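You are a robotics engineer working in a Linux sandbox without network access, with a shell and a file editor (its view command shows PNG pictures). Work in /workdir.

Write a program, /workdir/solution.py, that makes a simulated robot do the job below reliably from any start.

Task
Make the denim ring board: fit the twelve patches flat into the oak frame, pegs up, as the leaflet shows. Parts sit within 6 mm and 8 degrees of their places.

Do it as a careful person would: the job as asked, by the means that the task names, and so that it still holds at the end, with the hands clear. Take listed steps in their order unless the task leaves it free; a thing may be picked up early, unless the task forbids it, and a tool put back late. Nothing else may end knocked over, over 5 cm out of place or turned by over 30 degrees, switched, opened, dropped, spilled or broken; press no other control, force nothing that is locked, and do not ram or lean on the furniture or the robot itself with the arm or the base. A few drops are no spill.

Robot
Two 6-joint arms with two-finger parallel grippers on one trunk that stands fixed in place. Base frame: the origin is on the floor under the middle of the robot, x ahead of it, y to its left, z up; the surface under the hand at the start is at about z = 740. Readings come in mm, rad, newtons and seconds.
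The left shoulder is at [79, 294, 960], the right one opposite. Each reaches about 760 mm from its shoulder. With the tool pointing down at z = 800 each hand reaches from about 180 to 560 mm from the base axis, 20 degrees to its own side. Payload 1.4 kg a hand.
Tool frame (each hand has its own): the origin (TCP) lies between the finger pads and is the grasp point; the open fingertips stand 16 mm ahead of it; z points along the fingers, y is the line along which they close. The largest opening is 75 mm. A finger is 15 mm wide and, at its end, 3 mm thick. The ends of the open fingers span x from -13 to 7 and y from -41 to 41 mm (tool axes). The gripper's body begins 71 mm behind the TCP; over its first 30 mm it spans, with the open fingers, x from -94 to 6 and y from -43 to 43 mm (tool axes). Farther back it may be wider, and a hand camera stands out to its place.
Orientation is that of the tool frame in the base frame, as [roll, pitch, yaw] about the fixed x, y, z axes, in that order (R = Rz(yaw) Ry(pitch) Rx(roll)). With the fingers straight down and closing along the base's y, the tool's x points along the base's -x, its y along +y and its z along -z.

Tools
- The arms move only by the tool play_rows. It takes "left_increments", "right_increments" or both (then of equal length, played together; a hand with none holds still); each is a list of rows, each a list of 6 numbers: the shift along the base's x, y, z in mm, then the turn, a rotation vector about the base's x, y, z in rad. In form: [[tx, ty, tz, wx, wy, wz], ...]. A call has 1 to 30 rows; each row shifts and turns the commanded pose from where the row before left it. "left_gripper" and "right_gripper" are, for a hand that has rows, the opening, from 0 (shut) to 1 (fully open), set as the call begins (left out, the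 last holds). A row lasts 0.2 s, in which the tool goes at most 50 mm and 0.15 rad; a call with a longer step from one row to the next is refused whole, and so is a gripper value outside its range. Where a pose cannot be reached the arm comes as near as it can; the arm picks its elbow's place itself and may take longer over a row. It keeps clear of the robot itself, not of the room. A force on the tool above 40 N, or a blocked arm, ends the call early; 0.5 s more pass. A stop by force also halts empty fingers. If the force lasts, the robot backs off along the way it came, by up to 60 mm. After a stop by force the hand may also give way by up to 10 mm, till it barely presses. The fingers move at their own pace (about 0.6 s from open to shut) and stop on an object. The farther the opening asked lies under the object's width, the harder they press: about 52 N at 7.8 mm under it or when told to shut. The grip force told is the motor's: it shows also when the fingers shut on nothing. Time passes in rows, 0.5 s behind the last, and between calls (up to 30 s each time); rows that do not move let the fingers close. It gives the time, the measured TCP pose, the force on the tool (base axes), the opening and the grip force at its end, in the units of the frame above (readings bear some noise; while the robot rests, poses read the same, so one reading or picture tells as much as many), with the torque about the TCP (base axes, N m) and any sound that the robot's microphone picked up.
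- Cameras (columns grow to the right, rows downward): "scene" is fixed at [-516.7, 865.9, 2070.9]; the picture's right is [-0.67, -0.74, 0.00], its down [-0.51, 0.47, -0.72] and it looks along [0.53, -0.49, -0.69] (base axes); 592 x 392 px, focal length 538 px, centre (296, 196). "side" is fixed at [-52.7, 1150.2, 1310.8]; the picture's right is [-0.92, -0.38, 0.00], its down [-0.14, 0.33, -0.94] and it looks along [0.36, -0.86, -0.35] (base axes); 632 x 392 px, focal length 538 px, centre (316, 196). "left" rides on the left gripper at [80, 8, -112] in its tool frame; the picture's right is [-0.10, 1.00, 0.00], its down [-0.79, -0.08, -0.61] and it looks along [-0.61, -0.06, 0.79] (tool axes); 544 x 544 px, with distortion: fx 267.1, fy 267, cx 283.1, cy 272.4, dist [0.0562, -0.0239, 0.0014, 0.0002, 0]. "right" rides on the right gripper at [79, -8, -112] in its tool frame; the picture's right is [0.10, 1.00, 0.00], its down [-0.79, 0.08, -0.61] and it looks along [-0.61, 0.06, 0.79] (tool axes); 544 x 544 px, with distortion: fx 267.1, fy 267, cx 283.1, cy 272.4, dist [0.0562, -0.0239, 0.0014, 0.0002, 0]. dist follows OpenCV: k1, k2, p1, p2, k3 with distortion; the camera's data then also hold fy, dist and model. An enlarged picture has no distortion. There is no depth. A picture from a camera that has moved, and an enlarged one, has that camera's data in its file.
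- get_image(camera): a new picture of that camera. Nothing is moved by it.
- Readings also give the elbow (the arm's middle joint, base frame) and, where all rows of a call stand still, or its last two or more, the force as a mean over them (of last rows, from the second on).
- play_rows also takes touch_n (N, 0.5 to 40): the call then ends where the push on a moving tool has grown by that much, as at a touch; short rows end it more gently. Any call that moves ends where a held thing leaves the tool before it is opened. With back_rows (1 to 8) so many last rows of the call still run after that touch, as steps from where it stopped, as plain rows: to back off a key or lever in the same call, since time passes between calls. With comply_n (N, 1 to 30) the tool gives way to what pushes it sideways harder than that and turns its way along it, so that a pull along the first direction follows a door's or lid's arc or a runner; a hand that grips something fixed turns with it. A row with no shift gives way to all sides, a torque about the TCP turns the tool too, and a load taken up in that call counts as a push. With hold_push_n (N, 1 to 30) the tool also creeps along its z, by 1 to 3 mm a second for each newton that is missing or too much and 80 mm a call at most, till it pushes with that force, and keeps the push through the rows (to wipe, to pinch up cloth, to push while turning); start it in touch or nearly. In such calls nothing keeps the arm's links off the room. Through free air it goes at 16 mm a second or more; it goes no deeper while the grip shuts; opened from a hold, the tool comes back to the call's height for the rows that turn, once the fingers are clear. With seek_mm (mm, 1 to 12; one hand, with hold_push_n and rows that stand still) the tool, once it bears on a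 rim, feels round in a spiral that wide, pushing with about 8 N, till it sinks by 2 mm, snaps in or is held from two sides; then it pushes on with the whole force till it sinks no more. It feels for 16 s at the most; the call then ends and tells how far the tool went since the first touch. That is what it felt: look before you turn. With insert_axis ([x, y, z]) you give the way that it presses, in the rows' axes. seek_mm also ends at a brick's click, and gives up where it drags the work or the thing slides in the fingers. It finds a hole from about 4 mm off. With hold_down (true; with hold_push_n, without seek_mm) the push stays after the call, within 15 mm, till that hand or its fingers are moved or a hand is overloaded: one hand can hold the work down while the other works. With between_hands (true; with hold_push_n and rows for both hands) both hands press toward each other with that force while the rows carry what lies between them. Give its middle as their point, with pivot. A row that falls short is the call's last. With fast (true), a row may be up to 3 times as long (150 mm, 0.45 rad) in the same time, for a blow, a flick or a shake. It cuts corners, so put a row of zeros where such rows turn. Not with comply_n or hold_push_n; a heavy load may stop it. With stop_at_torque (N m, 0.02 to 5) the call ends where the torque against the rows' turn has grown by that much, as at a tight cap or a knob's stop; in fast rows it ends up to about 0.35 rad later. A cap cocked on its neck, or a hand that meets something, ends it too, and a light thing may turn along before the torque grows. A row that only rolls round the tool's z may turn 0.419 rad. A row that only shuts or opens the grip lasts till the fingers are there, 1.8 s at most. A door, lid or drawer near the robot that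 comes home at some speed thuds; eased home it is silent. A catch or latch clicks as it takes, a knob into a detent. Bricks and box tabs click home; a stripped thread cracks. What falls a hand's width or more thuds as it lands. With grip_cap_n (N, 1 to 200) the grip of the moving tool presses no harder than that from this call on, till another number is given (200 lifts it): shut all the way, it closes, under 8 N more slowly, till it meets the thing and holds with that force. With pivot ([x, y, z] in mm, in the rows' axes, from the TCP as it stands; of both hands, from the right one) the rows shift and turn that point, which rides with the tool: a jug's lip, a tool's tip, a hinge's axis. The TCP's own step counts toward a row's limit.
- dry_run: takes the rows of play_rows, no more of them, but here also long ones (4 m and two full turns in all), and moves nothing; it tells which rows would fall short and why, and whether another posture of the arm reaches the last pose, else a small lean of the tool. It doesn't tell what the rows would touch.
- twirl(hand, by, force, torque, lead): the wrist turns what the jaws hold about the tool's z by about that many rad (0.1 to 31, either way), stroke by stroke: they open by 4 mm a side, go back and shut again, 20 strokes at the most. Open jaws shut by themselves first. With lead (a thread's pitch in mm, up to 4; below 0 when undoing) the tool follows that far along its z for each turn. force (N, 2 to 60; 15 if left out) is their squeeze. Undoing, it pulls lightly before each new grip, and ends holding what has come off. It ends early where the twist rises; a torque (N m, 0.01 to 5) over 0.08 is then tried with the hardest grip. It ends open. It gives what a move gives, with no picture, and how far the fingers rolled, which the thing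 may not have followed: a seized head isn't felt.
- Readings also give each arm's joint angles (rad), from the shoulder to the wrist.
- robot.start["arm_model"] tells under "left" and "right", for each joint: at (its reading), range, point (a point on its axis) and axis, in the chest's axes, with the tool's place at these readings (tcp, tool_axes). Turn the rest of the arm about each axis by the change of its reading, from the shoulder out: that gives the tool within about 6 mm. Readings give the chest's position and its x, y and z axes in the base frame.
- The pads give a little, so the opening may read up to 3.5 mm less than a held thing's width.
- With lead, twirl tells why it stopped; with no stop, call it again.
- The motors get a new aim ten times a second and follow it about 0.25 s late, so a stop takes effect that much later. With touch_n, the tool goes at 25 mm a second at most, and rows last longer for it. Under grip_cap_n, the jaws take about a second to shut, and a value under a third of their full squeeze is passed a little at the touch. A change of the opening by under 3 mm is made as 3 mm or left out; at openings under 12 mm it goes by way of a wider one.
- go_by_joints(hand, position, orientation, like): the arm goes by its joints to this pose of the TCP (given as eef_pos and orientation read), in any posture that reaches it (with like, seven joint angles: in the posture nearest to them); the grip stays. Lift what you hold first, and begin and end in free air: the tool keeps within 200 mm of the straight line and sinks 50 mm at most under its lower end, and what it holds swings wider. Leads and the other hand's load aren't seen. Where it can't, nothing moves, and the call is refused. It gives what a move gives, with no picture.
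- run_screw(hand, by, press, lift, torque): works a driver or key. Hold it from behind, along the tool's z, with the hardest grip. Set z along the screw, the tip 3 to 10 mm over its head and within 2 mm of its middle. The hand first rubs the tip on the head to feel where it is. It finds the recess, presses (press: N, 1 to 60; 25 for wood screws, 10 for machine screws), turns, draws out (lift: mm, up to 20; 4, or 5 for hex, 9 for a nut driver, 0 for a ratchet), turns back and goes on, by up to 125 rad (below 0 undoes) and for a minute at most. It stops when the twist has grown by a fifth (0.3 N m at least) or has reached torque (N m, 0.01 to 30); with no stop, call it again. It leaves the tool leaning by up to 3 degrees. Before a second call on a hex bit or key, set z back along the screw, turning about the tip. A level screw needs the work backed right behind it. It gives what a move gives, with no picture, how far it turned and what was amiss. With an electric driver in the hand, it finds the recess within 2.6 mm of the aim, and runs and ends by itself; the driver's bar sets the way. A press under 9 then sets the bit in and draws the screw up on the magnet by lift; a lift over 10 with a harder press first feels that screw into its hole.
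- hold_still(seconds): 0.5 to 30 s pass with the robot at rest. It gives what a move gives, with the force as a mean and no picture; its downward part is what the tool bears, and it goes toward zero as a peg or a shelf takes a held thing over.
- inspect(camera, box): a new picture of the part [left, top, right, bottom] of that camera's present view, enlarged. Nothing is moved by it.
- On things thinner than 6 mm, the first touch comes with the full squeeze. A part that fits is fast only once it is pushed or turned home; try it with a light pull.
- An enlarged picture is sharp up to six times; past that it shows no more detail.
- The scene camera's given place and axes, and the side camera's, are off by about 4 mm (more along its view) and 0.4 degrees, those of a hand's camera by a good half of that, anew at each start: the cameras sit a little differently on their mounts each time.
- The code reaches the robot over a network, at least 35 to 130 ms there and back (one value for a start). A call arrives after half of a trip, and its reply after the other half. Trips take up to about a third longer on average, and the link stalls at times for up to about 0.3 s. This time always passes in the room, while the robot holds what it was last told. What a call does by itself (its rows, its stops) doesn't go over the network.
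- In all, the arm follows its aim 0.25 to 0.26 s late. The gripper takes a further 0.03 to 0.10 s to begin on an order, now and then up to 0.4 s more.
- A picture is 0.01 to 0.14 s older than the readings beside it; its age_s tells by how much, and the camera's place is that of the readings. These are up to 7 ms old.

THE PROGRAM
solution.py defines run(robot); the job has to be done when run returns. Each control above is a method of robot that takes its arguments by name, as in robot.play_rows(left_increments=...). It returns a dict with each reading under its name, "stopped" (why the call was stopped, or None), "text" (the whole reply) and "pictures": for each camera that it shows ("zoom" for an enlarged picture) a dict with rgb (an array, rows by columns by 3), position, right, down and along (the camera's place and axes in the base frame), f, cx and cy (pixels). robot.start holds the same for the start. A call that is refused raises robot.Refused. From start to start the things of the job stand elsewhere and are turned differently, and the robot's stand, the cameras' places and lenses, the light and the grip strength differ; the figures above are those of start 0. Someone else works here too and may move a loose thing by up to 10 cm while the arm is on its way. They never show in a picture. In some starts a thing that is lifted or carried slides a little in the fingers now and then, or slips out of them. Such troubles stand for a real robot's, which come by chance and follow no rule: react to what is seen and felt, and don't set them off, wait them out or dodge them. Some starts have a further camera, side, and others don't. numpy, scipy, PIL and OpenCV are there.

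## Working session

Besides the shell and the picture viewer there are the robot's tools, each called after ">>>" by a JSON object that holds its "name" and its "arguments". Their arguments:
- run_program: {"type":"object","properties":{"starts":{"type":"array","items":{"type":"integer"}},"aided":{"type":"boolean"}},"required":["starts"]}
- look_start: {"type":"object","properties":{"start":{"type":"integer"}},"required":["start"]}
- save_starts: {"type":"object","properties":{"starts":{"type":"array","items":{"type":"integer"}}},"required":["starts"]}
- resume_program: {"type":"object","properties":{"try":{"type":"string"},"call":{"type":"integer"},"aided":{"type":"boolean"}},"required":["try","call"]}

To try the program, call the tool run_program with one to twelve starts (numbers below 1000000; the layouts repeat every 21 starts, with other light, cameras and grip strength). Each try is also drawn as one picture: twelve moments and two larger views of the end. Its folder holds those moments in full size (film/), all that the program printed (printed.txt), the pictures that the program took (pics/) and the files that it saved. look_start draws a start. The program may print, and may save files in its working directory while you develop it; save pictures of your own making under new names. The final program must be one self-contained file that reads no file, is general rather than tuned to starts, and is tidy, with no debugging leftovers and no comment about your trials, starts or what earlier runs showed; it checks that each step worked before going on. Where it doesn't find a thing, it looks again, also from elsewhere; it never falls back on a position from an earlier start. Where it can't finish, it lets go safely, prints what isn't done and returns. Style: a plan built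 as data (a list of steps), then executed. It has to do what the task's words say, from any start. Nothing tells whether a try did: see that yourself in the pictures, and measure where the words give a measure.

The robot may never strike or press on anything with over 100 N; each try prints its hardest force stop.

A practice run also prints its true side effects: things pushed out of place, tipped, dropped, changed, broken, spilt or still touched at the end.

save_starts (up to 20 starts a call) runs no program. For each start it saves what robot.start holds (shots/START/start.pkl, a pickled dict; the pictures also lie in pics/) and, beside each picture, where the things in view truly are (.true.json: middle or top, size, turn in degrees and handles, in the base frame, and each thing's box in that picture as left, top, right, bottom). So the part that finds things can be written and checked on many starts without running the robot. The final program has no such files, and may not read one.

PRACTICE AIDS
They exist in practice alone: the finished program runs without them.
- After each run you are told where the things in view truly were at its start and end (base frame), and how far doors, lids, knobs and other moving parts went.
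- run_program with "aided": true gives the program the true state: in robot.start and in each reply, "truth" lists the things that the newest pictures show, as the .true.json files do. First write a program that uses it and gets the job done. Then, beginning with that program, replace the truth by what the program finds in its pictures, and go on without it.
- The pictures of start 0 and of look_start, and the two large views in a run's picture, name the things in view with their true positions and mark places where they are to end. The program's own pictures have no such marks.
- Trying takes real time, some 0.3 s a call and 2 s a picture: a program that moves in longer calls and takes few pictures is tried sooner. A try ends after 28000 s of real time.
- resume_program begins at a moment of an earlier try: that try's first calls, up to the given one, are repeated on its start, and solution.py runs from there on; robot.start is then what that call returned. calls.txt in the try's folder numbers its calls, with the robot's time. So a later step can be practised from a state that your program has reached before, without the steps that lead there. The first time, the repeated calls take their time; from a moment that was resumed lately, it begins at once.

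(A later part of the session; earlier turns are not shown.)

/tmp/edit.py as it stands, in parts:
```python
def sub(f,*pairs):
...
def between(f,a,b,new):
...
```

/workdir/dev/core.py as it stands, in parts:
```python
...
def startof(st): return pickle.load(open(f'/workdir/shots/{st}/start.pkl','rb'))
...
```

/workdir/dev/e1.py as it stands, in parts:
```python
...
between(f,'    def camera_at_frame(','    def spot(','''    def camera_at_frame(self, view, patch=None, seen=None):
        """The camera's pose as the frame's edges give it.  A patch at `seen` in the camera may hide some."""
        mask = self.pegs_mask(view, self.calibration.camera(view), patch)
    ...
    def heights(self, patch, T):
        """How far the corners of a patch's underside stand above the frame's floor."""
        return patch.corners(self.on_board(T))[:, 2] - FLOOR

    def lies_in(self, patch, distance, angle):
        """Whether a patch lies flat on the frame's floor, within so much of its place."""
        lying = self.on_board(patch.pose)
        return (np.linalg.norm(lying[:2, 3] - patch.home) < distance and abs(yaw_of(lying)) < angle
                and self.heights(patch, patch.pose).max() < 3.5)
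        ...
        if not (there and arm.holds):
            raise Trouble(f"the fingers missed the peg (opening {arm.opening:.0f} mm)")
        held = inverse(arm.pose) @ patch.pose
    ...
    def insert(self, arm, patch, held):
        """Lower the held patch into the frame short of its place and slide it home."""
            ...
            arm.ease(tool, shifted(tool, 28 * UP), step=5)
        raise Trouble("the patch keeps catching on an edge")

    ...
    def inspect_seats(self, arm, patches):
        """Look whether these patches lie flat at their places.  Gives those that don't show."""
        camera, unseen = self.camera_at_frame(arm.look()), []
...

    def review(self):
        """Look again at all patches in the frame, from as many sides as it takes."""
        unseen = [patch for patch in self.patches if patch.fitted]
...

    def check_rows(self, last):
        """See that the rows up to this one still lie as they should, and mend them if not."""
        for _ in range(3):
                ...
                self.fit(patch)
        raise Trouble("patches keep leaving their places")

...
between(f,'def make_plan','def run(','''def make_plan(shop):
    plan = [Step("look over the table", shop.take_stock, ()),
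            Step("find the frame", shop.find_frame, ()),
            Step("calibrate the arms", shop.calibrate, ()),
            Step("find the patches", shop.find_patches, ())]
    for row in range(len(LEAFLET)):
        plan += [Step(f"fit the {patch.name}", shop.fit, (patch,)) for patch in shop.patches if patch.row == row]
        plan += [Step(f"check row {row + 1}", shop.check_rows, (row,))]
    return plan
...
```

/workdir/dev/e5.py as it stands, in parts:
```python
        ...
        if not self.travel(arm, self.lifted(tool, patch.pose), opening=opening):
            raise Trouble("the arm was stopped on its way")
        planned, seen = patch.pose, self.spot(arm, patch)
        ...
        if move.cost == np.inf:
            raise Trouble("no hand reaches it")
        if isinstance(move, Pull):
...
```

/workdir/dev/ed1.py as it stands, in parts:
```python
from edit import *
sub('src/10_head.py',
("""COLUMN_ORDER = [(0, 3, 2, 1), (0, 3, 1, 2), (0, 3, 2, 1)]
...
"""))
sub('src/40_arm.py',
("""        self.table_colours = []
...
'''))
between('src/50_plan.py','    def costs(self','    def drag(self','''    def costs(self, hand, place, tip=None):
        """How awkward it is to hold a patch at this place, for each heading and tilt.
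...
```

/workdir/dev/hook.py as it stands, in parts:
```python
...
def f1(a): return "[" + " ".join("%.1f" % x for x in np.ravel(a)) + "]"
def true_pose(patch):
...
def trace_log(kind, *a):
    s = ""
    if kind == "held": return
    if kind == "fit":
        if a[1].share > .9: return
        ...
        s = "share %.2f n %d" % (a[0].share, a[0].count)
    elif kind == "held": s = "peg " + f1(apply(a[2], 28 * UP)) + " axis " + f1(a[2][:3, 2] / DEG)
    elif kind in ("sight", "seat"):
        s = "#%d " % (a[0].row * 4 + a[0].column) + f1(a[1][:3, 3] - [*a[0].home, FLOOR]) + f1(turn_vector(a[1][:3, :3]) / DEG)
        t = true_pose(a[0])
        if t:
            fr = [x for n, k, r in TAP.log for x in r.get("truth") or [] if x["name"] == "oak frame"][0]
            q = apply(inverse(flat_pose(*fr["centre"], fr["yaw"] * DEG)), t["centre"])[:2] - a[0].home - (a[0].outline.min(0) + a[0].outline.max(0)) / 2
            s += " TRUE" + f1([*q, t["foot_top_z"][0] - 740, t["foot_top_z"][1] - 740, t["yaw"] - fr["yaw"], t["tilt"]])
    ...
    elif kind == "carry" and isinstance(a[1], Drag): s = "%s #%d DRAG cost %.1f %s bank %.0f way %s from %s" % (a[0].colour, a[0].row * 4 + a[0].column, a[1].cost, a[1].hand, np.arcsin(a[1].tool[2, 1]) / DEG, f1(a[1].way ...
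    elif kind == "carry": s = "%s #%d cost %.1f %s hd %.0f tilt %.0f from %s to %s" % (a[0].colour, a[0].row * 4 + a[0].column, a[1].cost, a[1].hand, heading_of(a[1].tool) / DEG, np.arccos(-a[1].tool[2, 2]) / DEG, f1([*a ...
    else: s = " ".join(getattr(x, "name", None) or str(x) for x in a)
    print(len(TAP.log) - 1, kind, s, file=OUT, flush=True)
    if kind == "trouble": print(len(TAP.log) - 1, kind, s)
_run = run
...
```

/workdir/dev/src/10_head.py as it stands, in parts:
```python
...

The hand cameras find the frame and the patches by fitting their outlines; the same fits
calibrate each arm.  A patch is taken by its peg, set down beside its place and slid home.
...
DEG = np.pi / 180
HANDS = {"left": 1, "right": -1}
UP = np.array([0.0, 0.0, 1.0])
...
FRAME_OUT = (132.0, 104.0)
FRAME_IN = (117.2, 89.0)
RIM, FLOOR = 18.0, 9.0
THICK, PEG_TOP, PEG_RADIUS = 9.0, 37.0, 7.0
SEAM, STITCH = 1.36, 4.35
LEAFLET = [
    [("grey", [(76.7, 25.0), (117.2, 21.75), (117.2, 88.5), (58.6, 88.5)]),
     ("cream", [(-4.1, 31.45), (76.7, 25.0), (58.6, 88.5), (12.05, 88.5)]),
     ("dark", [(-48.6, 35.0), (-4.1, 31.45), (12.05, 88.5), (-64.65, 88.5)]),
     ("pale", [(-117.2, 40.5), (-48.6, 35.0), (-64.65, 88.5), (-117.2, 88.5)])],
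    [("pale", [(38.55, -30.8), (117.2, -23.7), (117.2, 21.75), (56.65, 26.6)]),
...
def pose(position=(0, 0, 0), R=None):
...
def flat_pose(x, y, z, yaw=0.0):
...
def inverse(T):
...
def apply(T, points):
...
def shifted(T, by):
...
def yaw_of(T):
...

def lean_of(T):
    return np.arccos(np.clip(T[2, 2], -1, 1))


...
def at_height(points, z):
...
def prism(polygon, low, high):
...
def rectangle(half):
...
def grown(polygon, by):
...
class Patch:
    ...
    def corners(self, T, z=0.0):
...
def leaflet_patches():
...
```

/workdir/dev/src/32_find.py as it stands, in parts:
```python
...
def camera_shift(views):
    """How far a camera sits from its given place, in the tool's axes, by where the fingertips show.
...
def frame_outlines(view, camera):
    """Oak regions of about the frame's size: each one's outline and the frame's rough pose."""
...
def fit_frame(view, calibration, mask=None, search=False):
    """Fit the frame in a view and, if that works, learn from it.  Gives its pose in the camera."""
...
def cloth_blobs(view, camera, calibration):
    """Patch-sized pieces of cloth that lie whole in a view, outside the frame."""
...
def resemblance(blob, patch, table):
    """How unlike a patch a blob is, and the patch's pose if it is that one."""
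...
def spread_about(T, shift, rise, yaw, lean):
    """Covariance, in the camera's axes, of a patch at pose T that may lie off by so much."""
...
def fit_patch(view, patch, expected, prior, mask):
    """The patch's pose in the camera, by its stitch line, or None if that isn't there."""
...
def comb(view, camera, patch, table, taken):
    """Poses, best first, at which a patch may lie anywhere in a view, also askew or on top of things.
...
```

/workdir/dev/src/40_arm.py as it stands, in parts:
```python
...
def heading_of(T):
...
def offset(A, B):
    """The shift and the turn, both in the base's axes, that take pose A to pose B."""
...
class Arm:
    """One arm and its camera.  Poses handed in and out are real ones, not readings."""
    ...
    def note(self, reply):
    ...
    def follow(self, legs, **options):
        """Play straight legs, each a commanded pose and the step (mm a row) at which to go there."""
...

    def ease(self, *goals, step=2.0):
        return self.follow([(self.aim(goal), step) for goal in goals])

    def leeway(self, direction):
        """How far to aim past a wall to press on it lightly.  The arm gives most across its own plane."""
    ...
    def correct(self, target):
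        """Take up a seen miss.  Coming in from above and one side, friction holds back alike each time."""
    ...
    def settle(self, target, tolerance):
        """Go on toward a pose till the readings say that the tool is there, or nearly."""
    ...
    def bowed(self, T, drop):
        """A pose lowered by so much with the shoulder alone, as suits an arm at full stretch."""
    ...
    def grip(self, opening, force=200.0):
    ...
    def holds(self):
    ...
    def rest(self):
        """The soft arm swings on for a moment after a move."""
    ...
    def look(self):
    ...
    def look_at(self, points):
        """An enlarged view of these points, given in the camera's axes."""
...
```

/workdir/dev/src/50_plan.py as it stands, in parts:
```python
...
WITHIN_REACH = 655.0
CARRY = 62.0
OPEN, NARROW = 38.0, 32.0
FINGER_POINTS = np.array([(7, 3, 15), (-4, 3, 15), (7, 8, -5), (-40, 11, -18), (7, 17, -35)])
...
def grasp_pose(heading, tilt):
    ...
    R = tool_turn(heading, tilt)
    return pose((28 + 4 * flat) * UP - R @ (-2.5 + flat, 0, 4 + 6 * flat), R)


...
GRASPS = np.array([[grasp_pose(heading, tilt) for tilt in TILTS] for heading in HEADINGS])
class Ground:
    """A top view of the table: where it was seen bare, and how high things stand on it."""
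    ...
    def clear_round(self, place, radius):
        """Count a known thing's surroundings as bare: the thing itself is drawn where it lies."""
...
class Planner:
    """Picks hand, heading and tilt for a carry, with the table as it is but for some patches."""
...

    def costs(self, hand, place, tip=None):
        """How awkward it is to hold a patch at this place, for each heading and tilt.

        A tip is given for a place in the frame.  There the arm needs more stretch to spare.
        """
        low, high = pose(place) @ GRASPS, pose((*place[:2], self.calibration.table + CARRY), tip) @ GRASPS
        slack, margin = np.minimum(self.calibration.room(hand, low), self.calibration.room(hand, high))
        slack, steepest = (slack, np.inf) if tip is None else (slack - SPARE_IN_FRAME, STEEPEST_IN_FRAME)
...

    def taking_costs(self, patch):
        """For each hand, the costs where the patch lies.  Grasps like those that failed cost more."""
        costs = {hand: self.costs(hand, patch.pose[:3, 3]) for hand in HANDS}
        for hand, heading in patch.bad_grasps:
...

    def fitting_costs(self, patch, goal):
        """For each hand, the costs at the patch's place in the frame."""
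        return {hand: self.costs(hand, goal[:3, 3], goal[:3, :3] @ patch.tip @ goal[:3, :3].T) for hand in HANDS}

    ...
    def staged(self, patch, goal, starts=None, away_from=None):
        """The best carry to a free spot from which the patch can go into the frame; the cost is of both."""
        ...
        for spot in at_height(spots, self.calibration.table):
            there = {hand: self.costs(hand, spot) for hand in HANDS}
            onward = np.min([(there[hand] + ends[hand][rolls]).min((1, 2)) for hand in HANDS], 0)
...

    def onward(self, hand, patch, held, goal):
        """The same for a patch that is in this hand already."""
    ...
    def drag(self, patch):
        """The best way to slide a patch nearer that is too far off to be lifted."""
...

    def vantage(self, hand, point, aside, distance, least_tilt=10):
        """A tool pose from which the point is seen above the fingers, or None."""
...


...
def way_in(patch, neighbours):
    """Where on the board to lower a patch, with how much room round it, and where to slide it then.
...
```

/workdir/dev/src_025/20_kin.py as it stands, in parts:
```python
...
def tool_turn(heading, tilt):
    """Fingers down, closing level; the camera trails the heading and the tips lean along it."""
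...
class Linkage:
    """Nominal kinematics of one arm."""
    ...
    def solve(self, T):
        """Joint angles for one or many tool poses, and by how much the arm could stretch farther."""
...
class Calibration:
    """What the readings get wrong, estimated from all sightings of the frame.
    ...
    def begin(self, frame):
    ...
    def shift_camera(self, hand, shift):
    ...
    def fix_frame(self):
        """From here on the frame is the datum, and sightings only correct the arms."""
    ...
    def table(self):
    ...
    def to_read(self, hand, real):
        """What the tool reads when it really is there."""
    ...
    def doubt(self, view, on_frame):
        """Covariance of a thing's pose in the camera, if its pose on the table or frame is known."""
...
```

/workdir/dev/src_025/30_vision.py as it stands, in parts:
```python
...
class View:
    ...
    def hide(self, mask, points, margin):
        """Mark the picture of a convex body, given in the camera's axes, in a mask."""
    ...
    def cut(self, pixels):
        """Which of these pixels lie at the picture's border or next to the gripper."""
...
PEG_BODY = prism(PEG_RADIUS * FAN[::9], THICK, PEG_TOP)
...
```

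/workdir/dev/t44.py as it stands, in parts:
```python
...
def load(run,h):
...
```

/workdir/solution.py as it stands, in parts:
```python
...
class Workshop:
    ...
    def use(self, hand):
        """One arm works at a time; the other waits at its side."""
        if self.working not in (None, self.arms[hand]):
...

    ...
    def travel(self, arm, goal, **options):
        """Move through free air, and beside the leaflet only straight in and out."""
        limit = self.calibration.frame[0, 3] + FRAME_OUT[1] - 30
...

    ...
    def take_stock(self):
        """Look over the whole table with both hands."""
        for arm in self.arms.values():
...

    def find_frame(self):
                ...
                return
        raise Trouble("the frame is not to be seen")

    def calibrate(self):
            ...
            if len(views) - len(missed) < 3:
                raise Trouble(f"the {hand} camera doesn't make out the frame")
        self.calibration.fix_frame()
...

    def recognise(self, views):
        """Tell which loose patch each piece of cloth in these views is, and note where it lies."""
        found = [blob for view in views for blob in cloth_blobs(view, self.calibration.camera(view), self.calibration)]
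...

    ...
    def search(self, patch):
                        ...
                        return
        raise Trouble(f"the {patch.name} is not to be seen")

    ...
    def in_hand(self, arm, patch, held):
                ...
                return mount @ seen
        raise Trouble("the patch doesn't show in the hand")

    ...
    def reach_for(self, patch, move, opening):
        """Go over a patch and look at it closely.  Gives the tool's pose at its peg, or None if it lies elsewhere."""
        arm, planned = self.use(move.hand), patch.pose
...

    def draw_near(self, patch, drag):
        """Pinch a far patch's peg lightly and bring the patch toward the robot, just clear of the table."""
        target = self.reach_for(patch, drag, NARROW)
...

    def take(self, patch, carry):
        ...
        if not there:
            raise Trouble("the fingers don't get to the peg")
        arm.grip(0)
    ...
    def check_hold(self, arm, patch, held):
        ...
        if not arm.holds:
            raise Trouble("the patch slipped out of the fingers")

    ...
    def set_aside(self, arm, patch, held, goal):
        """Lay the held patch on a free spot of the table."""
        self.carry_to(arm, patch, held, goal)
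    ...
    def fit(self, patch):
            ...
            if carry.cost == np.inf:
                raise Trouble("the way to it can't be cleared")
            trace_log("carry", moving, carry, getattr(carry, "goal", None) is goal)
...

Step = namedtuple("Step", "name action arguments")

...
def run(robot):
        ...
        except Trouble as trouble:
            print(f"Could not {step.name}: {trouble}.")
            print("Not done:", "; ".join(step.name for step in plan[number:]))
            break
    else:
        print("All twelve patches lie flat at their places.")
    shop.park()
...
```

```bash
cd /workdir/dev; cat > src/60_job.py <<'E'


# ---------------------------------------------------------------- finding things

# Hand poses (x, y outward, z, heading outward and tilt in degrees) that look over the table.
PARKED = (270, 430, 1000, 25, 0)
SURVEY = [(255, 380, 1020, 15, -6), (330, 450, 1030, 35, 10), (520, 380, 1000, 10, 20), (350, 310, 1040, 0, 8),
          (500, 210, 1000, -10, 20), (380, 120, 1030, -20, 10), (320, 110, 980, -40, 0), (260, 200, 1020, -20, -6)]
SECOND_SURVEY = [(420, 330, 1060, 15, 15), (420, 200, 1060, -15, 15), (400, 90, 1050, -35, 15), (330, 180, 1060, -10, 8)]
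# Views of the frame that calibrate an arm: heading aside (degrees), distance, least tilt.
ROUND_FRAME = [(0, 380, 10), (-50, 340, 15), (0, 300, 35), (45, 340, 15), (0, 270, 10)]
SEARCH_POINTS = list(itertools.product((280, 480, 680), range(-550, 551, 220)))
# How far a patch may lie from where it is thought to: in shift, rise, yaw and lean.
ON_TABLE = (4.0, 1.0, 4 * DEG, 0.3 * DEG)
IN_FRAME = (2.0, 2.0, 2 * DEG, 2 * DEG)
ASKEW = (4.0, 5.0, 6 * DEG, 6 * DEG)


class Trouble(Exception):
    """A step can't be done; the message says what was seen or felt."""


class Mishap(Trouble):
    """A move did not work, but another try may."""


def stance(arm, x, y, z, heading, tilt):
    return pose((x, arm.side * y, z), tool_turn(arm.side * heading * DEG, tilt * DEG))


class Lookout:
    """The robot and what it knows of the table, with the skills to get about and to look."""

    def __init__(self, robot):
        self.calibration = Calibration({hand: Linkage(hand, robot.start) for hand in HANDS})
        self.arms = {hand: Arm(robot, hand, self.calibration) for hand in HANDS}
        self.patches = leaflet_patches()
        self.ground = Ground()
        self.views = []
        self.arm = None

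    def use(self, hand):
        """One arm works at a time; the other waits at its side."""
        if self.arm not in (None, self.arms[hand]):
            self.park()
        self.arm = self.arms[hand]

    def park(self):
        if self.arm is not None:
            self.travel(stance(self.arm, *PARKED))
        self.arm = None

    def travel(self, goal, **options):
        """Move through free air, and beside the leaflet only straight in and out."""
        limit = self.calibration.frame[0, 3] + FRAME_OUT[1] - 30
        here, waypoints = self.arm.pose, [goal]
        way = offset(here, goal)
        if self.calibration.sightings and (abs(way[1]) > 30 or np.linalg.norm(way[3:]) > 15 * DEG):
            waypoints = [shifted(T, (limit - T[0, 3], 0, 0)) for T in (here, goal) if T[0, 3] > limit] + [goal]
        return self.arm.move(*waypoints, **options)

    def known(self, *but):
        return [patch for patch in self.patches if patch.pose is not None and patch not in but]

    def planner(self, *but):
        return Planner(self.calibration, self.ground, self.known(*but))

    def place_of(self, patch):
        return self.calibration.frame @ flat_pose(*patch.home, FLOOR)

    def on_board(self, T):
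        return inverse(self.calibration.frame) @ T

    def heights(self, patch, T):
        """How far the corners of a patch's underside stand above the frame's floor."""
        return patch.corners(self.on_board(T))[:, 2] - FLOOR

    def lies_in(self, patch, distance, angle):
        """Whether a patch lies flat on the frame's floor, within so much of its place."""
        lying = self.on_board(patch.pose)
        return (np.linalg.norm(lying[:2, 3] - patch.home) < distance and abs(yaw_of(lying)) < angle
                and self.heights(patch, patch.pose).max() < 3.5)

    def on_table(self, T):
        return flat_pose(*T[:2, 3], self.calibration.table, yaw_of(T))

    def lies_on_table(self, T):
        return lean_of(T) < 5 * DEG and T[2, 3] < self.calibration.table + 7

    def survey(self, hand, stances):
        self.use(hand)
        for entry in stances:
            self.arm.move(stance(self.arm, *entry))
            self.views.append(self.arm.look())

    def take_stock(self):
        """Look over the whole table with both hands."""
        for arm in self.arms.values():
            arm.move(stance(arm, *PARKED))
        for hand in HANDS:
            self.survey(hand, SURVEY)
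            self.calibration.shift_camera(hand, camera_shift(self.views[-len(SURVEY):]))

    def find_frame(self):
        for looks_again in (None, *HANDS):
            if looks_again:
                self.survey(looks_again, SECOND_SURVEY)
            candidates = [(view.cut(outline).mean(), view, rough) for view in self.views
                          for outline, rough in frame_outlines(view, self.calibration.camera(view))]
            for _, view, rough in sorted(candidates, key=lambda entry: entry[0]):
                self.calibration.begin(rough)
                if fit_frame(view, self.calibration, search=True):
                    return
        raise Trouble("the frame is not to be seen")

    def calibrate_arm(self, hand, planner):
        """Look at the frame from several sides, and from further ones if it shows too seldom."""
        self.use(hand)
        unused, fitted = [view for view in self.views if view.hand == hand], 0
        for veer in (0, 20, -20):
            for aside, distance, tilt in ROUND_FRAME:
                T = planner.vantage(hand, self.calibration.frame[:3, 3], (aside + veer) * DEG, distance, tilt)
                if T is not None and self.arm.move(T):
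                    self.views.append(self.arm.look())
                    unused.insert(0, self.views[-1])
            for _ in range(2):
                missed = [view for view in unused if not fit_frame(view, self.calibration, search=True)]
                unused, fitted = missed, fitted + len(unused) - len(missed)
            if fitted > 3:
                return
        raise Trouble(f"the {hand} camera doesn't make out the frame")

    def calibrate(self):
        """Calibrate both arms on the frame, then map the table from all views so far."""
        self.ground.bare[:] = 1
        planner = self.planner()
        for hand in reversed(HANDS):
            self.calibrate_arm(hand, planner)
        self.calibration.fix_frame()
        self.ground.bare[:] = 0
        for view in self.views:
            self.ground.note(view, self.calibration.camera(view), self.calibration.table)

    def note_pose(self, patch, T):
        patch.pose = self.on_table(T) if self.lies_on_table(T) else T
        self.ground.clear_round(T[:3, 3], 60)

    def recognise(self, views):
        """Tell which loose patch each piece of cloth in these views is, and note where it lies."""
        found = [blob for view in views for blob in cloth_blobs(view, self.calibration.camera(view), self.calibration)]
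        groups = []
        for blob in sorted(found, key=lambda blob: blob.grain):
            group = next((group for group in groups if np.linalg.norm(group[0].middle - blob.middle) < 25), None)
            if group is None:
                groups.append([blob])
            elif blob.grain < 1.5 * group[0].grain:
                group.append(blob)
        loose = [patch for patch in self.patches if not patch.fitted]
        cost, poses = np.zeros((len(groups), len(loose))), {}
        for (g, group), (p, patch) in itertools.product(enumerate(groups), enumerate(loose)):
            matches = [resemblance(blob, patch, self.calibration.table) for blob in group]
            cost[g, p] = np.median([match[0] for match in matches]) + 0.5 * group[0].grain
            poses[g, p] = min(matches[:2], key=lambda match: match[0])[1]
            if patch.pose is not None and np.linalg.norm(patch.pose[:2, 3] - group[0].middle) > 25:
                cost[g, p] += 1.5
        for g, p in zip(*linear_sum_assignment(np.minimum(cost, 14))):
            if cost[g, p] < 14:
                self.note_pose(loose[p], poses[g, p])

    def find_patches(self):
        self.recognise(self.views)
        for patch in self.patches:
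            if patch.pose is None:
                self.search(patch)

    def pegs_mask(self, view, camera, but):
        mask = view.blind.copy()
        for patch in self.known(but):
            view.hide(mask, apply(inverse(camera) @ patch.pose, PEG_BODY), 3)
        return mask

    def camera_at_frame(self, view, patch=None, seen=None):
        """The camera's pose as the frame's edges give it.  A patch at `seen` in the camera may hide some."""
        mask = self.pegs_mask(view, self.calibration.camera(view), patch)
        if patch is not None:
            view.hide(mask, apply(seen, PEG_BODY), 4)
            if self.heights(patch, self.calibration.camera(view) @ seen).max() > THICK / 2:
                view.hide(mask, apply(seen, prism(patch.outline, 0, THICK)), 4)
        fit = fit_frame(view, self.calibration, mask)
        return self.calibration.camera(view) if fit is None else self.calibration.frame @ inverse(fit.pose)

    @property
    def camera(self):
        """Where the working hand's camera is once the arm has come to rest."""
        self.arm.rest()
        return self.calibration.camera(self.arm.sighting)

    def spot(self, patch, T, spread):
        """Look closely for a patch that lies about at T.  Gives its pose in the camera, or None."""
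        expected = inverse(self.camera) @ T
        view = self.arm.look_at(apply(expected, at_height(grown(patch.outline, 4 + 2 * spread[0]), THICK)))
        prior = self.calibration.doubt(view, False) + spread_about(expected, *spread)
        return fit_patch(view, patch, expected, prior, self.pegs_mask(view, self.camera, patch))

    def guesses(self, patch, point):
        """Poses that a lost patch may have, as far as the hand sees now: by its outline, or by its stitches."""
        self.recognise([self.arm.look()])
        found, patch.pose = patch.pose, None
        if found is not None:
            yield found
        view = self.arm.look_at(apply(inverse(self.camera), point + at_height(rectangle((140, 140)), 0)))
        taken = np.array([other.pose[:2, 3] for other in self.known()]).reshape(-1, 2)
        yield from comb(view, self.camera, patch, self.calibration.table, taken)

    def search(self, patch):
        """Look for a patch, first from three sides round where it last was, then all over the table."""
        last, patch.pose = patch.pose, None
        looks = [(point, 0) for point in SEARCH_POINTS]
        if last is not None:
            looks.sort(key=lambda look: np.linalg.norm(look[0] - last[:2, 3]))
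            looks = [(last[:2, 3], aside) for aside in (0, 45, -45)] + looks
        for (x, y), aside in looks:
            point = np.array([x, y, self.calibration.table])
            hand = self.arm.hand if self.arm is not None and abs(y) < 120 else "left" if y > 0 else "right"
            if self.look_from(hand, point, aside, 290, -10):
                for T in self.guesses(patch, point):
                    seen = self.spot(patch, T, ASKEW)
                    if seen is not None:
                        trace_log("found", patch, self.camera @ seen)
                        return self.note_pose(patch, self.camera @ seen)
        raise Trouble(f"the {patch.name} is not to be seen")

    def look_from(self, hand, point, aside, distance, least_tilt):
        """Bring a hand's camera to where it sees a point, if the arm reaches there."""
        T = self.planner().vantage(hand, point, aside * DEG, distance, least_tilt)
        if T is None:
            return False
        self.use(hand)
        return self.travel(T, opening=0)

    def inspect_seats(self, patches):
        """Look whether these patches lie flat at their places.  Gives those that don't show."""
        camera, unseen = self.camera_at_frame(self.arm.look()), []
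        for patch in patches:
            seen = self.spot(patch, patch.pose, IN_FRAME)
            if seen is None:
                unseen.append(patch)
                continue
            # A patch that is as good as on the floor is on it, which pins down its distance.
            ray, rise = (camera @ seen - camera)[:3, 3], self.on_board(camera @ seen)[2, 3] - FLOOR
            patch.pose = shifted(camera @ seen, -ray * rise / ray[2] * (-4 < rise < 2.5))
            patch.fitted = self.lies_in(patch, 5.0, 5 * DEG)
            trace_log("seat", patch, self.on_board(patch.pose))
        return unseen

    def review(self):
        """Look again at all patches in the frame, from as many sides as it takes."""
        unseen = [patch for patch in self.patches if patch.fitted]
        first = "right" if self.arm is None else self.arm.hand
        for hand, aside in itertools.product(sorted(HANDS, key=first.__ne__), (0, 35, -35)):
            if unseen and self.look_from(hand, self.calibration.frame[:3, 3], aside, 250, 10):
                unseen = self.inspect_seats(unseen)
        for patch in unseen:
            patch.fitted = False


# ---------------------------------------------------------------- the job

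# A patch is pushed home against one side at a time: how hard along its row, and how hard across it.
PUSHES = [(1, 0), (0.4, 1), (0.2, 0.2)]
LIGHT_GRIP = 5.0
CAUGHT = 6.0


class Workshop(Lookout):
    """The skills that handle patches."""

    def lifted(self, T):
        """A tool pose raised to the height at which patches are carried."""
        return shifted(T, max(self.calibration.table + CARRY + PEG_GRIPPED - T[2, 3], 0) * UP)

    def reach_for(self, patch, move, opening):
        """Go over a patch and look at it closely.  Gives the tool's pose at its peg, or None if it lies elsewhere."""
        planned = patch.pose
        self.use(move.hand)
        if not self.travel(self.lifted(unturned(planned) @ move.tool), opening=opening):
            raise Mishap("the arm was stopped on its way")
        seen = self.spot(patch, planned, ON_TABLE if self.lies_on_table(planned) else ASKEW)
        if seen is None:
            return self.search(patch)
        patch.pose = self.camera @ seen
        change = offset(planned, patch.pose)
        if np.linalg.norm(change[:2]) > 15 or np.linalg.norm(change[3:]) > 12 * DEG:
            return self.note_pose(patch, patch.pose)
        return unturned(patch.pose) @ move.tool

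    def draw_near(self, patch, drag):
        """Pinch a far patch's peg lightly and bring the patch toward the robot, just clear of the table."""
        target = self.reach_for(patch, drag, NARROW)
        if target is None:
            return
        arm, above = self.arm, self.arm.bowed(target, -36)
        arm.move(shifted(above, 8 * UP), above, step=6)
        arm.settle(above, (1.2, 1.2, 12))
        drop = arm.command[2, 3] - self.calibration.to_read(arm.hand, target)[2, 3]
        arm.follow([(arm.bowed(arm.command, drop + 14), 4)])
        trace_log("at peg", arm, target)
        arm.grip(0, LIGHT_GRIP)
        raised, way = arm.bowed(target, -20), np.zeros(3)
        if arm.opening > PEG_RADIUS:
            arm.move(raised, step=4)
        if arm.holds and arm.move(shifted(raised, drag.way), shifted(target, drag.way + 8 * UP), step=4):
            way = drag.way
        trace_log("grip", arm.opening)
        # Let go, the patch falls flat toward the upper finger.
        patch.pose = self.on_table(shifted(patch.pose, way + 18 * arm.side * target[:3, 1]))
        self.let_go()

    def take(self, patch, carry):
        """Grip a patch by its peg.  Tells whether it lay where the carry was planned from."""
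        target = self.reach_for(patch, carry, OPEN)
        if target is None:
            return False
        arm, up = self.arm, patch.pose[:3, 2]
        there = arm.move(shifted(target, 30 * up), shifted(target, 4 * up), step=10) and arm.settle(target, 1.2)
        trace_log("at peg", arm, target)
        if not there:
            raise Mishap("the fingers don't get to the peg")
        arm.grip(0)
        if not arm.holds:
            raise Mishap(f"the fingers missed the peg (opening {arm.opening:.0f} mm)")
        held = inverse(arm.pose) @ patch.pose
        arm.load, arm.held = patch, shifted(held, (0, -apply(held, PEG_GRIPPED * UP)[1], 0))
        return True

    def check_hold(self):
        self.arm.load.pose = self.arm.pose @ self.arm.held
        if not self.arm.holds:
            raise Mishap("the patch slipped out of the fingers")

    def carry_to(self, goal):
        """Lift the held patch and bring it over a goal."""
        for _ in range(3):
            there = (self.arm.move(self.lifted(self.arm.pose), step=15) and self.arm.holds
                     and self.travel(self.lifted(goal @ inverse(self.arm.held)), step=25))
            self.check_hold()
            if there:
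                return
        raise Mishap("the arm was stopped on its way")

    def let_go(self):
        arm = self.arm
        arm.load = None
        if 4 < arm.opening < OPEN - 3:
            arm.grip(max(OPEN, arm.opening + 14))
        arm.move(self.lifted(arm.pose), step=12)

    def set_aside(self, goal):
        """Lay the held patch on a free spot of the table."""
        arm, patch = self.arm, self.arm.load
        self.carry_to(goal)
        # The patch may have slid in the fingers on the way.
        self.see_in_hand()
        target = shifted(goal @ inverse(arm.held), UP)
        arm.move(shifted(target, 4 * UP), step=10)
        arm.settle(target, 1.5)
        self.check_hold()
        patch.pose = self.on_table(patch.pose)
        self.let_go()

    def see_in_hand(self):
        """Note the held patch's pose in the tool's axes.  Tells whether it shows."""
        arm, mount = self.arm, self.calibration.mount(self.arm.sighting)
        expected = inverse(mount) @ arm.held
        for size in (1, 4):
            view = arm.look_at(apply(expected, at_height(grown(arm.load.outline, 6 + 3 * size), THICK)))
            prior = spread_about(expected @ pose(PEG_GRIPPED * UP), 2 * size, 2 * size, 3 * size * DEG, 3 * size * DEG)
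            seen = fit_patch(view, arm.load, expected, prior, view.blind)
            if seen is not None:
                trace_log("held", arm.load, arm.held, mount @ seen)
                arm.held = mount @ seen
                return True
        return False

    def sight(self):
        """See the held patch against the frame.  Gives the heights of its corners above the floor."""
        arm, patch = self.arm, self.arm.load
        self.check_hold()
        if not self.see_in_hand():
            raise Mishap("the patch doesn't show in the hand")
        view = arm.look()
        back = inverse(self.calibration.mount(view))
        arm.seen = self.camera_at_frame(view, patch, back @ arm.held) @ back
        patch.pose = arm.seen @ arm.held
        trace_log("sight", patch, self.on_board(patch.pose))
        return self.heights(patch, patch.pose)

    def press(self, *stages):
        """Ease the held patch through poses on the board, each with a light push; then sight it."""
        arm, frame = self.arm, self.calibration.frame
        arm.ease(*[shifted(frame @ T @ inverse(arm.held), arm.leeway(frame[:3, :2] @ push)) for T, push in stages])
        return self.sight()

    def lower(self, above, tolerance):
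        """Line the held patch up over its way in and let it sink.  Tells whether it got below the edges round it."""
        arm, patch = self.arm, self.arm.load
        self.sight()
        for _ in range(4):
            arm.correct(above @ inverse(arm.held))
            heights = self.sight()
            miss = patch.corners(patch.pose) - patch.corners(above)
            if np.linalg.norm(miss[:, :2], axis=1).max() < tolerance and np.ptp(miss[:, 2]) < 2.5:
                break
        arm.ease(shifted(arm.seen, -(heights.min() + 1) * UP), step=2)
        return self.sight().min() < CAUGHT

    def tuck_in(self):
        """Slide a tipped patch off the near rim against the row beyond, and level it.  Tells whether it is down."""
        patch = self.arm.load
        for _ in range(3):
            lying = self.on_board(patch.pose)
            place = np.array([lying[0, 3] if patch.push[0] else patch.home[0], patch.home[1] + 2.5])
            slid = shifted(lying, (*place - lying[:2, 3], -self.heights(patch, patch.pose).min()))
            if self.press((slid, (0, 1)), (slid, (0, 0.4))).min() > CAUGHT:
                return False
            if patch.corners(self.on_board(patch.pose))[:, 1].min() > 0.5 - FRAME_IN[1]:
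                break
        return self.press((flat_pose(*place, FLOOR - 1), (0, 0.2))).max() < CAUGHT

    def slide_home(self, home):
        """Push the held patch across its row and then along it.  Tells whether it still lies on the floor."""
        patch = self.arm.load
        for _ in range(2):
            beside = flat_pose(self.on_board(patch.pose)[0, 3] if patch.push[0] else home[0], home[1], FLOOR)
            stages = [(beside, (0, 1)), (beside, (0, 0.2))] + [(flat_pose(*home, FLOOR), push) for push in PUSHES]
            if self.press(*[(T, patch.push * push) for T, push in stages]).max() > CAUGHT:
                return False
            if np.linalg.norm(self.on_board(patch.pose)[:2, 3] - home) < 2.5:
                break
        return True

    def insert(self):
        """Lower the held patch into the frame short of its place, unless it lies there already, and slide it home."""
        arm, patch = self.arm, self.arm.load
        neighbours = [other.corners(self.on_board(other.pose))[:, :2] for other in self.patches if other.fitted]
        entry, room, home = way_in(patch, neighbours)
        trace_log("way", entry - patch.home, home - patch.home, room)
        if self.lies_in(patch, 14, 10 * DEG) and self.sight().max() < CAUGHT and self.slide_home(home):
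            return
        tipped = lean_of(patch.tip) > 0
        above = self.calibration.frame @ pose((*entry, RIM + 8 + 4 * tipped), patch.tip)
        self.carry_to(above)
        for _ in range(3):
            if self.lower(above, max(0.9, 0.45 * room)) and (not tipped or self.tuck_in()) and self.slide_home(home):
                return
            arm.ease(shifted(arm.seen, 28 * UP), step=5)
        raise Mishap("the patch keeps catching on an edge")

    def free_hand(self):
        """Lay down whatever the hand still holds.  Gives the patch if it fell instead."""
        patch = None if self.arm is None else self.arm.load
        if patch is not None:
            try:
                self.check_hold()
                carry = self.planner(patch).onward(self.arm.hand, patch, self.arm.held, self.place_of(patch))
                if carry.cost < np.inf:
                    return self.set_aside(carry.goal)
            except Mishap:
                pass
        if self.arm is not None:
            self.let_go()
        return patch

    def recover(self):
        """After a mishap, see where a fallen patch lies, or whether one that wouldn't go in has shifted others."""
        held, fallen = self.arm.load, self.free_hand()
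        if fallen is not None:
            self.search(fallen)
        elif held is not None:
            self.review()

    def next_move(self, patch):
        """The patch to move next and how: this one, or the loose one most in the way of the hand."""
        move = self.planner(patch).move(patch, self.place_of(patch))
        if move.cost < np.inf:
            return patch, move
        others = [other for other in self.known(patch) if not other.fitted]
        move = self.planner(patch, *others).move(patch, self.place_of(patch))
        if move.cost == np.inf:
            raise Trouble("no hand reaches it")
        wrist = apply(shifted(move.tool, patch.pose[:3, 3]), (0, 0, -70)) + (move.way / 2 if isinstance(move, Drag) else 0)
        other = min(others, key=lambda other: np.linalg.norm(other.pose[:2, 3] - wrist[:2]))
        move = self.planner(other).staged(other, self.place_of(other), away_from=patch.pose[:3, 3])
        if move.cost == np.inf:
            raise Trouble("the way to it can't be cleared")
        return other, move

    def perform(self, patch, move):
        if isinstance(move, Drag):
            self.draw_near(patch, move)
        elif self.take(patch, move):
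            if self.lies_on_table(move.goal):
                self.set_aside(move.goal)
            else:
                self.insert()
                self.let_go()
                self.inspect_seats([patch])

    def fit(self, patch):
        """Bring one patch to its place, in as many moves as it takes."""
        trouble = "it doesn't come to lie flat at its place"
        for _ in range(14):
            for earlier in self.patches[:self.patches.index(patch)]:
                if not earlier.fitted:
                    self.fit(earlier)
            if patch.fitted:
                return
            moving, move = self.next_move(patch)
            trace_log("carry", moving, move)
            grasp = move.hand, heading_of(move.tool) - yaw_of(moving.pose)
            try:
                self.perform(moving, move)
            except Mishap as mishap:
                trouble = str(mishap)
                trace_log("trouble", moving, trouble)
                moving.bad_grasps.append(grasp)
                self.recover()
        if not patch.fitted:
            raise Trouble(trouble)

    def check_rows(self, last):
        """See that the rows up to this one still lie as they should, and mend them if not."""
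        for _ in range(4):
            self.review()
            amiss = [patch for patch in self.patches if patch.row <= last and not patch.fitted]
            if not amiss:
                return
            self.fit(amiss[-1])
        raise Trouble("patches keep leaving their places")


Step = namedtuple("Step", "name action arguments")


def make_plan(shop):
    plan = [Step("look over the table", shop.take_stock, ()),
            Step("find the frame", shop.find_frame, ()),
            Step("calibrate the arms", shop.calibrate, ()),
            Step("find the patches", shop.find_patches, ())]
    for row in range(len(LEAFLET)):
        plan += [Step(f"fit the {patch.name}", shop.fit, (patch,)) for patch in shop.patches if patch.row == row]
        plan += [Step(f"check row {row + 1}", shop.check_rows, (row,))]
    return plan


def run(robot):
    shop = Workshop(robot)
    plan = make_plan(shop)
    for number, step in enumerate(plan):
        try:
            step.action(*step.arguments)
        except (Trouble, robot.Refused) as trouble:
            print(f"Could not {step.name}: {trouble}.")
            print("Not done:", "; ".join(step.name for step in plan[number:]))
            shop.free_hand()
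            break
    else:
        print("All twelve patches lie flat at their places.")
    shop.park()
E
cat > ed2.py <<'E'
from edit import *
sub('src/10_head.py',("""def lean_of(T):""",'''def unturned(T):
    """The pose with its lean but without its yaw."""
    return T @ flat_pose(0, 0, 0, -yaw_of(T))


def lean_of(T):'''),
("THICK, PEG_TOP, PEG_RADIUS = 9.0, 37.0, 7.0","THICK, PEG_GRIPPED, PEG_TOP, PEG_RADIUS = 9.0, 28.0, 37.0, 7.0"))
sub('src/40_arm.py',("def ease(self, *goals, step=2.0):","def ease(self, *goals, step=2.5):"))
sub('src/50_plan.py',("pose((28 + 4 * flat) * UP","pose((PEG_GRIPPED + 4 * flat) * UP"),
('''    def costs(self, hand, place, tip=None):
        """How awkward it is to hold a patch at this place, for each heading and tilt.

        A tip is given for a place in the frame.  There the arm needs more stretch to spare.
        """
        low, high = pose(place) @ GRASPS, pose((*place[:2], self.calibration.table + CARRY), tip) @ GRASPS
''','''    def costs(self, hand, T, tip=None):
        """How awkward it is to hold a patch that lies at T, for each heading and tilt.

        A tip is given for a place in the frame.  There the arm needs more stretch to spare.
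        """
        place, lying = T[:3, 3], unturned(T)
        raised = pose((*place[:2], self.calibration.table + CARRY), lying[:3, :3] if tip is None else tip)
        low, high = lying @ GRASPS, raised @ GRASPS
'''),
("self.costs(hand, patch.pose[:3, 3]) for","self.costs(hand, patch.pose) for"),
("self.costs(hand, goal[:3, 3], goal","self.costs(hand, goal, goal"),
("self.costs(hand, spot) for","self.costs(hand, pose(spot)) for"),
("def vantage(self, hand, point, aside, distance, least_tilt=10):","def vantage(self, hand, point, aside, distance, least_tilt):"))
sub('hook.py',
("""    if kind == "held": return
""",""),
("""    elif kind == "held": s = "peg " + f1(apply(a[2], 28 * UP)) + " axis " + f1(a[2][:3, 2] / DEG)
""","""    elif kind == "held":
        d = np.r_[apply(a[2], 28 * UP) - apply(a[1], 28 * UP), offset(a[1], a[2])[3:] / DEG]
        if abs(d).max() < 2.5: return
        s = "CHANGE " + f1(d)
    elif kind == "found":
        t = true_pose(a[0]); s = "#%d " % (a[0].row * 4 + a[0].column) + f1([*a[1][:3, 3], yaw_of(a[1]) / DEG, lean_of(a[1]) / DEG]) + (" TRUE" + f1([*t["centre"][:2], t["foot_top_z"][0], t["yaw"], t["tilt"]]) if t else "")
"""),
('''"frame" if a[2] else''','''"frame" if a[1].goal[2, 3] > 746 else'''),
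("""f1([*a[0].pose[:3, 3], yaw_of(a[0].pose) / DEG]), "frame\"""","""f1([*a[0].pose[:3, 3], yaw_of(a[0].pose) / DEG, lean_of(a[0].pose) / DEG]), "frame\""""),
("""    if kind == "trouble": print(len(TAP.log) - 1, kind, s)""","""    if kind in ("trouble", "found", "STOP"): print(len(TAP.log) - 1, kind, s)"""))
E
python3 ed2.py; cat build.sh; ./build.sh hook.py; python3 -c "
import core
from core import *
s=startof(5);cal=Calibration({h:Linkage(h,s) for h in HANDS})
class A: side=1
for e in SURVEY+SECOND_SURVEY: print(e,cal.room('left',stance(A,*e)),cal.linkages['left'].solve(stance(A,*e))[0])
print(cal.linkages['left'].low,cal.linkages['left'].high)
"
```

```text
#!/bin/sh
# build.sh [extra files]: src + extras -> solution.py
cd /workdir/dev; cat src/*.py "$@" > ../solution.py; python3 -m py_compile ../solution.py && wc -l ../solution.py
1793 ../solution.py
(255, 380, 1020, 15, -6) (np.float64(124.26452742354905), np.float64(-0.019625105082571093)) [-0.36  0.03  1.66  1.56  1.58 -0.1 ]
(330, 450, 1030, 35, 10) (np.float64(88.53109494419186), np.float64(0.16400061147525058)) [-0.51  0.17  1.43  1.37  1.59  0.1 ]
(520, 380, 1000, 10, 20) (np.float64(22.73402089350799), np.float64(0.25419786740543704)) [-0.17  0.67  0.84  1.28  1.57  0.  ]
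(350, 310, 1040, 0, 8) (np.float64(88.02491064305309), np.float64(0.09507748102468394)) [-0.03  0.14  1.43  1.44  1.57 -0.03]
(500, 210, 1000, -10, 20) (np.float64(37.25027594831852), np.float64(0.3194647534428441)) [0.2  0.57 1.   1.22 1.58 0.03]
(380, 120, 1030, -20, 10) (np.float64(47.0137033903178), np.float64(0.0847512699731714)) [0.51 0.42 1.1  1.45 1.6  0.15]
(320, 110, 980, -40, 0) (np.float64(83.553560393476), np.float64(0.1520831525581101)) [ 0.64  0.36  1.39  1.38  1.57 -0.06]
(260, 200, 1020, -20, -6) (np.float64(115.61212470979558), np.float64(-0.022696615403596132)) [0.44 0.08 1.61 1.56 1.56 0.09]
(420, 330, 1060, 15, 15) (np.float64(45.71725062223743), np.float64(0.07937478831367573)) [-0.08  0.34  1.09  1.46  1.62  0.17]
(420, 200, 1060, -15, 15) (np.float64(37.421101891434375), np.float64(0.05986121776812259)) [0.27 0.4  1.01 1.48 1.57 0.01]
(400, 90, 1050, -35, 15) (np.float64(25.763263823780164), np.float64(0.04418799402995077)) [ 0.55  0.51  0.87  1.49  1.56 -0.06]
(330, 180, 1060, -10, 8) (np.float64(69.50154166596008), np.float64(0.0008513240917324971)) [0.4  0.18 1.29 1.54 1.6  0.23]
[-2.58 -1.54  0.03 -1.54  0.03 -2.06] [3.02 2.06 3.05 1.54 3.11 2.06]
```

```bash
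cd /workdir/dev; cat > ed3.py <<'E'
from edit import *
sub('src/60_job.py',
("(255, 380, 1020, 15, -6)","(245, 380, 990, 20, -2)"),("(260, 200, 1020, -20, -6)","(245, 210, 990, -25, -2)"),
("SECOND_SURVEY = [(420, 330, 1060, 15, 15), (420, 200, 1060, -15, 15), (400, 90, 1050, -35, 15), (330, 180, 1060, -10, 8)]",
 "SECOND_SURVEY = [(420, 330, 1050, 15, 18), (420, 200, 1050, -15, 18), (400, 90, 1040, -35, 18), (330, 180, 1040, -10, 10)]"),
("self.calibration.table + CARRY + PEG_GRIPPED - T[2, 3]","self.calibration.table + HOVER - T[2, 3]"))
sub('src/50_plan.py',("CARRY = 62.0\n","# How high over the table a patch is carried, and where the tool then is.\nCARRY, HOVER = 62.0, 95.0\n"))
E
python3 ed3.py; cat > exp_drop.py <<'E'


# ======== dev experiment: the program lets patches fall on purpose, to practise finding them again
_carry = Workshop.carry_to
DICE = None
def carry_to(self, goal):
    global DICE
    if DICE is None: DICE = np.random.default_rng(int(abs(self.calibration.frame[0, 3] * 100)))
    arm = self.arm
    if DICE.random() < 0.3:
        arm.move(self.lifted(arm.pose), step=15)
        path = between(arm.pose, self.lifted(goal @ inverse(arm.held)), 25)
        k = int(DICE.uniform(0.4, 1.0) * len(path))
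        arm.move(path[k], step=25)
        arm.grip(24); arm.grip(0)
        trace_log("DROPPED", arm.load, arm.pose[:3, 3].round())
        self.check_hold()
    _carry(self, goal)
Workshop.carry_to = carry_to
E
./build.sh hook.py; python3 -c "
import core
from core import *
s=startof(5);cal=Calibration({h:Linkage(h,s) for h in HANDS})
class A: side=1
for e in SURVEY+SECOND_SURVEY: print(e,np.round(cal.room('left',stance(A,*e)),2))
"
```

```text
1794 ../solution.py
(245, 380, 990, 20, -2) [160.37   0.15]
(330, 450, 1030, 35, 10) [88.53  0.16]
(520, 380, 1000, 10, 20) [22.73  0.25]
(350, 310, 1040, 0, 8) [88.02  0.1 ]
(500, 210, 1000, -10, 20) [37.25  0.32]
(380, 120, 1030, -20, 10) [47.01  0.08]
(320, 110, 980, -40, 0) [83.55  0.15]
(245, 210, 990, -25, -2) [157.57   0.15]
(420, 330, 1050, 15, 18) [62.53  0.2 ]
(420, 200, 1050, -15, 18) [54.43  0.19]
(400, 90, 1040, -35, 18) [42.79  0.19]
(330, 180, 1040, -10, 10) [89.97  0.13]
```

>>> {"name": "run_program", "arguments": {"starts": [5,13,14], "aided": true}}

```text
start 5: the program ran to its end; ended at 851 s after 686 calls; force stops 0; side effects: none; picture: runs/026_start5/film.png
truly, at the start (base frame, mm): dark denim patch middle [611.0, -386.0, 758.0], turned -168.0 degrees; pale denim patch middle [633.0, 308.0, 758.0], turned -88.0 degrees; grey denim patch middle [534.0, -131.0, 758.0], turned -136.0 degrees; cream denim patch middle [260.0, 218.0, 758.0], turned -98.0 degrees; grey denim patch middle [757.0, 387.0, 758.0], turned 95.0 degrees; cream denim patch middle [333.0, -316.0, 758.0], turned 24.0 degrees; dark denim patch middle [501.0, 320.0, 758.0], turned -11.0 degrees; pale denim patch middle [373.0, -176.0, 758.0], turned 174.0 degrees; pale denim patch middle [443.0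, -317.0, 758.0], turned -7.0 degrees; dark denim patch middle [477.0, 457.0, 758.0], turned -50.0 degrees; cream denim patch middle [641.0, -167.0, 758.0], turned -87.0 degrees; grey denim patch middle [241.0, 318.0, 758.0], turned 16.0 degrees; oak frame middle [510.0, 80.0, 749.0], turned -90.0 degrees
truly, at the end (base frame, mm): dark denim patch middle [446.0, 161.0, 767.0], turned -90.0 degrees; pale denim patch middle [451.0, 105.0, 767.0], turned -90.0 degrees; grey denim patch middle [452.0, 41.0, 767.0], turned -90.0 degrees; cream denim patch middle [457.0, -9.0, 767.0], turned -90.0 degrees; grey denim patch middle [510.0, 169.0, 767.0], turned -90.0 degrees; cream denim patch middle [510.0, 124.0, 767.0], turned -90.0 degrees; dark denim patch middle [511.0, 63.0, 767.0], turned -90.0 degrees; pale denim patch middle [510.0, 1.0, 767.0], turned -90.0 degrees; pale denim patch middle [573.0, 162.0, 767.0], turned -90.0 degrees; dark denim patch middle [571.0, 107.0, 767.0], turned -90.0 degrees; cream denim patch middle [568.0, 41.0, 767.0], turned -90.0 degrees; grey denim patch middle [567.0, -9.0, 767.0], turned -90.0 degrees
All twelve patches lie flat at their places.
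calls 686 cpu 51

start 13: the program ran to its end; ended at 820 s after 675 calls; force stops 0; side effects: none; picture: runs/026_start13/film.png
truly, at the start (base frame, mm): dark denim patch middle [549.0, -296.0, 758.0], turned 53.0 degrees; pale denim patch middle [344.0, 105.0, 758.0], turned -94.0 degrees; grey denim patch middle [594.0, -457.0, 758.0], turned 161.0 degrees; cream denim patch middle [357.0, -56.0, 758.0], turned -56.0 degrees; grey denim patch middle [569.0, 212.0, 758.0], turned -22.0 degrees; cream denim patch middle [451.0, -411.0, 758.0], turned 167.0 degrees; dark denim patch middle [432.0, 269.0, 758.0], turned -139.0 degrees; pale denim patch middle [318.0, -233.0, 758.0], turned 68.0 degrees; pale denim patch middle [762.0, -497.0, 758.0], turned 162.0 degrees; dark denim patch middle [620.0, 329.0, 758.0], turned 26.0 degrees; cream denim patch middle [760.0, -339.0, 758.0], turned -165.0 degrees; grey denim patch middle [456.0, 403.0, 758.0], turned -61.0 degrees; oak frame middle [560.0, -70.0, 749.0], turned -90.0 degrees
truly, at the end (base frame, mm): dark denim patch middle [496.0, 12.0, 767.0], turned -90.0 degrees; pale denim patch middle [502.0, -44.0, 767.0], turned -90.0 degrees; grey denim patch middle [502.0, -107.0, 767.0], turned -90.0 degrees; cream denim patch middle [507.0, -158.0, 767.0], turned -90.0 degrees; grey denim patch middle [561.0, 20.0, 767.0], turned -90.0 degrees; cream denim patch middle [560.0, -27.0, 767.0], turned -90.0 degrees; dark denim patch middle [562.0, -87.0, 767.0], turned -90.0 degrees; pale denim patch middle [561.0, -148.0, 767.0], turned -90.0 degrees; pale denim patch middle [623.0, 13.0, 767.0], turned -90.0 degrees; dark denim patch middle [622.0, -42.0, 767.0], turned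 -90.0 degrees; cream denim patch middle [618.0, -108.0, 767.0], turned -90.0 degrees; grey denim patch middle [617.0, -158.0, 767.0], turned -90.0 degrees; red square mop pad middle [530.0, 545.0, 753.0], turned -100.0 degrees; teal square mop pad middle [527.0, 620.0, 753.0], turned -82.0 degrees; red square mop pad middle [605.0, 542.0, 753.0], turned -76.0 degrees
225 found #2 [317.3 216.8 746.3 -22.5 9.8] TRUE[332.0 209.0 740.0 -23.0 10.0]
567 found #10 [278.0 216.2 740.5 -103.0 0.3] TRUE[291.0 212.0 740.0 -103.0 0.0]
All twelve patches lie flat at their places.
calls 675 cpu 42

start 14: the program ran to its end; ended at 788 s after 640 calls; force stops 0; side effects: none; picture: runs/026_start14/film.png
truly, at the start (base frame, mm): dark denim patch middle [310.0, -392.0, 758.0], turned 74.0 degrees; pale denim patch middle [587.0, 265.0, 758.0], turned -164.0 degrees; grey denim patch middle [435.0, -368.0, 758.0], turned 54.0 degrees; cream denim patch middle [669.0, 6.0, 758.0], turned 30.0 degrees; grey denim patch middle [650.0, 383.0, 758.0], turned 121.0 degrees; cream denim patch middle [547.0, -402.0, 758.0], turned -105.0 degrees; dark denim patch middle [484.0, 143.0, 758.0], turned 118.0 degrees; pale denim patch middle [315.0, -241.0, 758.0], turned 38.0 degrees; pale denim patch middle [692.0, -376.0, 758.0], turned 65.0 degrees; dark denim patch middle [467.0, 259.0, 758.0], turned -100.0 degrees; cream denim patch middle [552.0, -294.0, 758.0], turned 162.0 degrees; grey denim patch middle [409.0, 363.0, 758.0], turned -149.0 degrees; oak frame middle [510.0, -70.0, 749.0], turned -90.0 degrees
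truly, at the end (base frame, mm): dark denim patch middle [447.0, 12.0, 767.0], turned -90.0 degrees; pale denim patch middle [450.0, -46.0, 767.0], turned -89.0 degrees; grey denim patch middle [454.0, -107.0, 767.0], turned -90.0 degrees; cream denim patch middle [458.0, -158.0, 767.0], turned -90.0 degrees; grey denim patch middle [511.0, 20.0, 767.0], turned -90.0 degrees; cream denim patch middle [510.0, -28.0, 767.0], turned -90.0 degrees; dark denim patch middle [512.0, -88.0, 767.0], turned -90.0 degrees; pale denim patch middle [511.0, -148.0, 767.0], turned -90.0 degrees; pale denim patch middle [573.0, 13.0, 767.0], turned -90.0 degrees; dark denim patch middle [572.0, -43.0, 767.0], turned -90.0 degrees; cream denim patch middle [568.0, -108.0, 767.0], turned -90.0 degrees; grey denim patch middle [567.0, -158.0, 767.0], turned -90.0 degrees; red square mop pad middle [480.0, 545.0, 753.0], turned -100.0 degrees; teal square mop pad middle [477.0, 620.0, 753.0], turned -82.0 degrees; red square mop pad middle [555.0, 542.0, 753.0], turned -76.0 degrees; teal square mop pad middle [553.0, 618.0, 753.0], turned -85.0 degrees
All twelve patches lie flat at their places.
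calls 640 cpu 39
```

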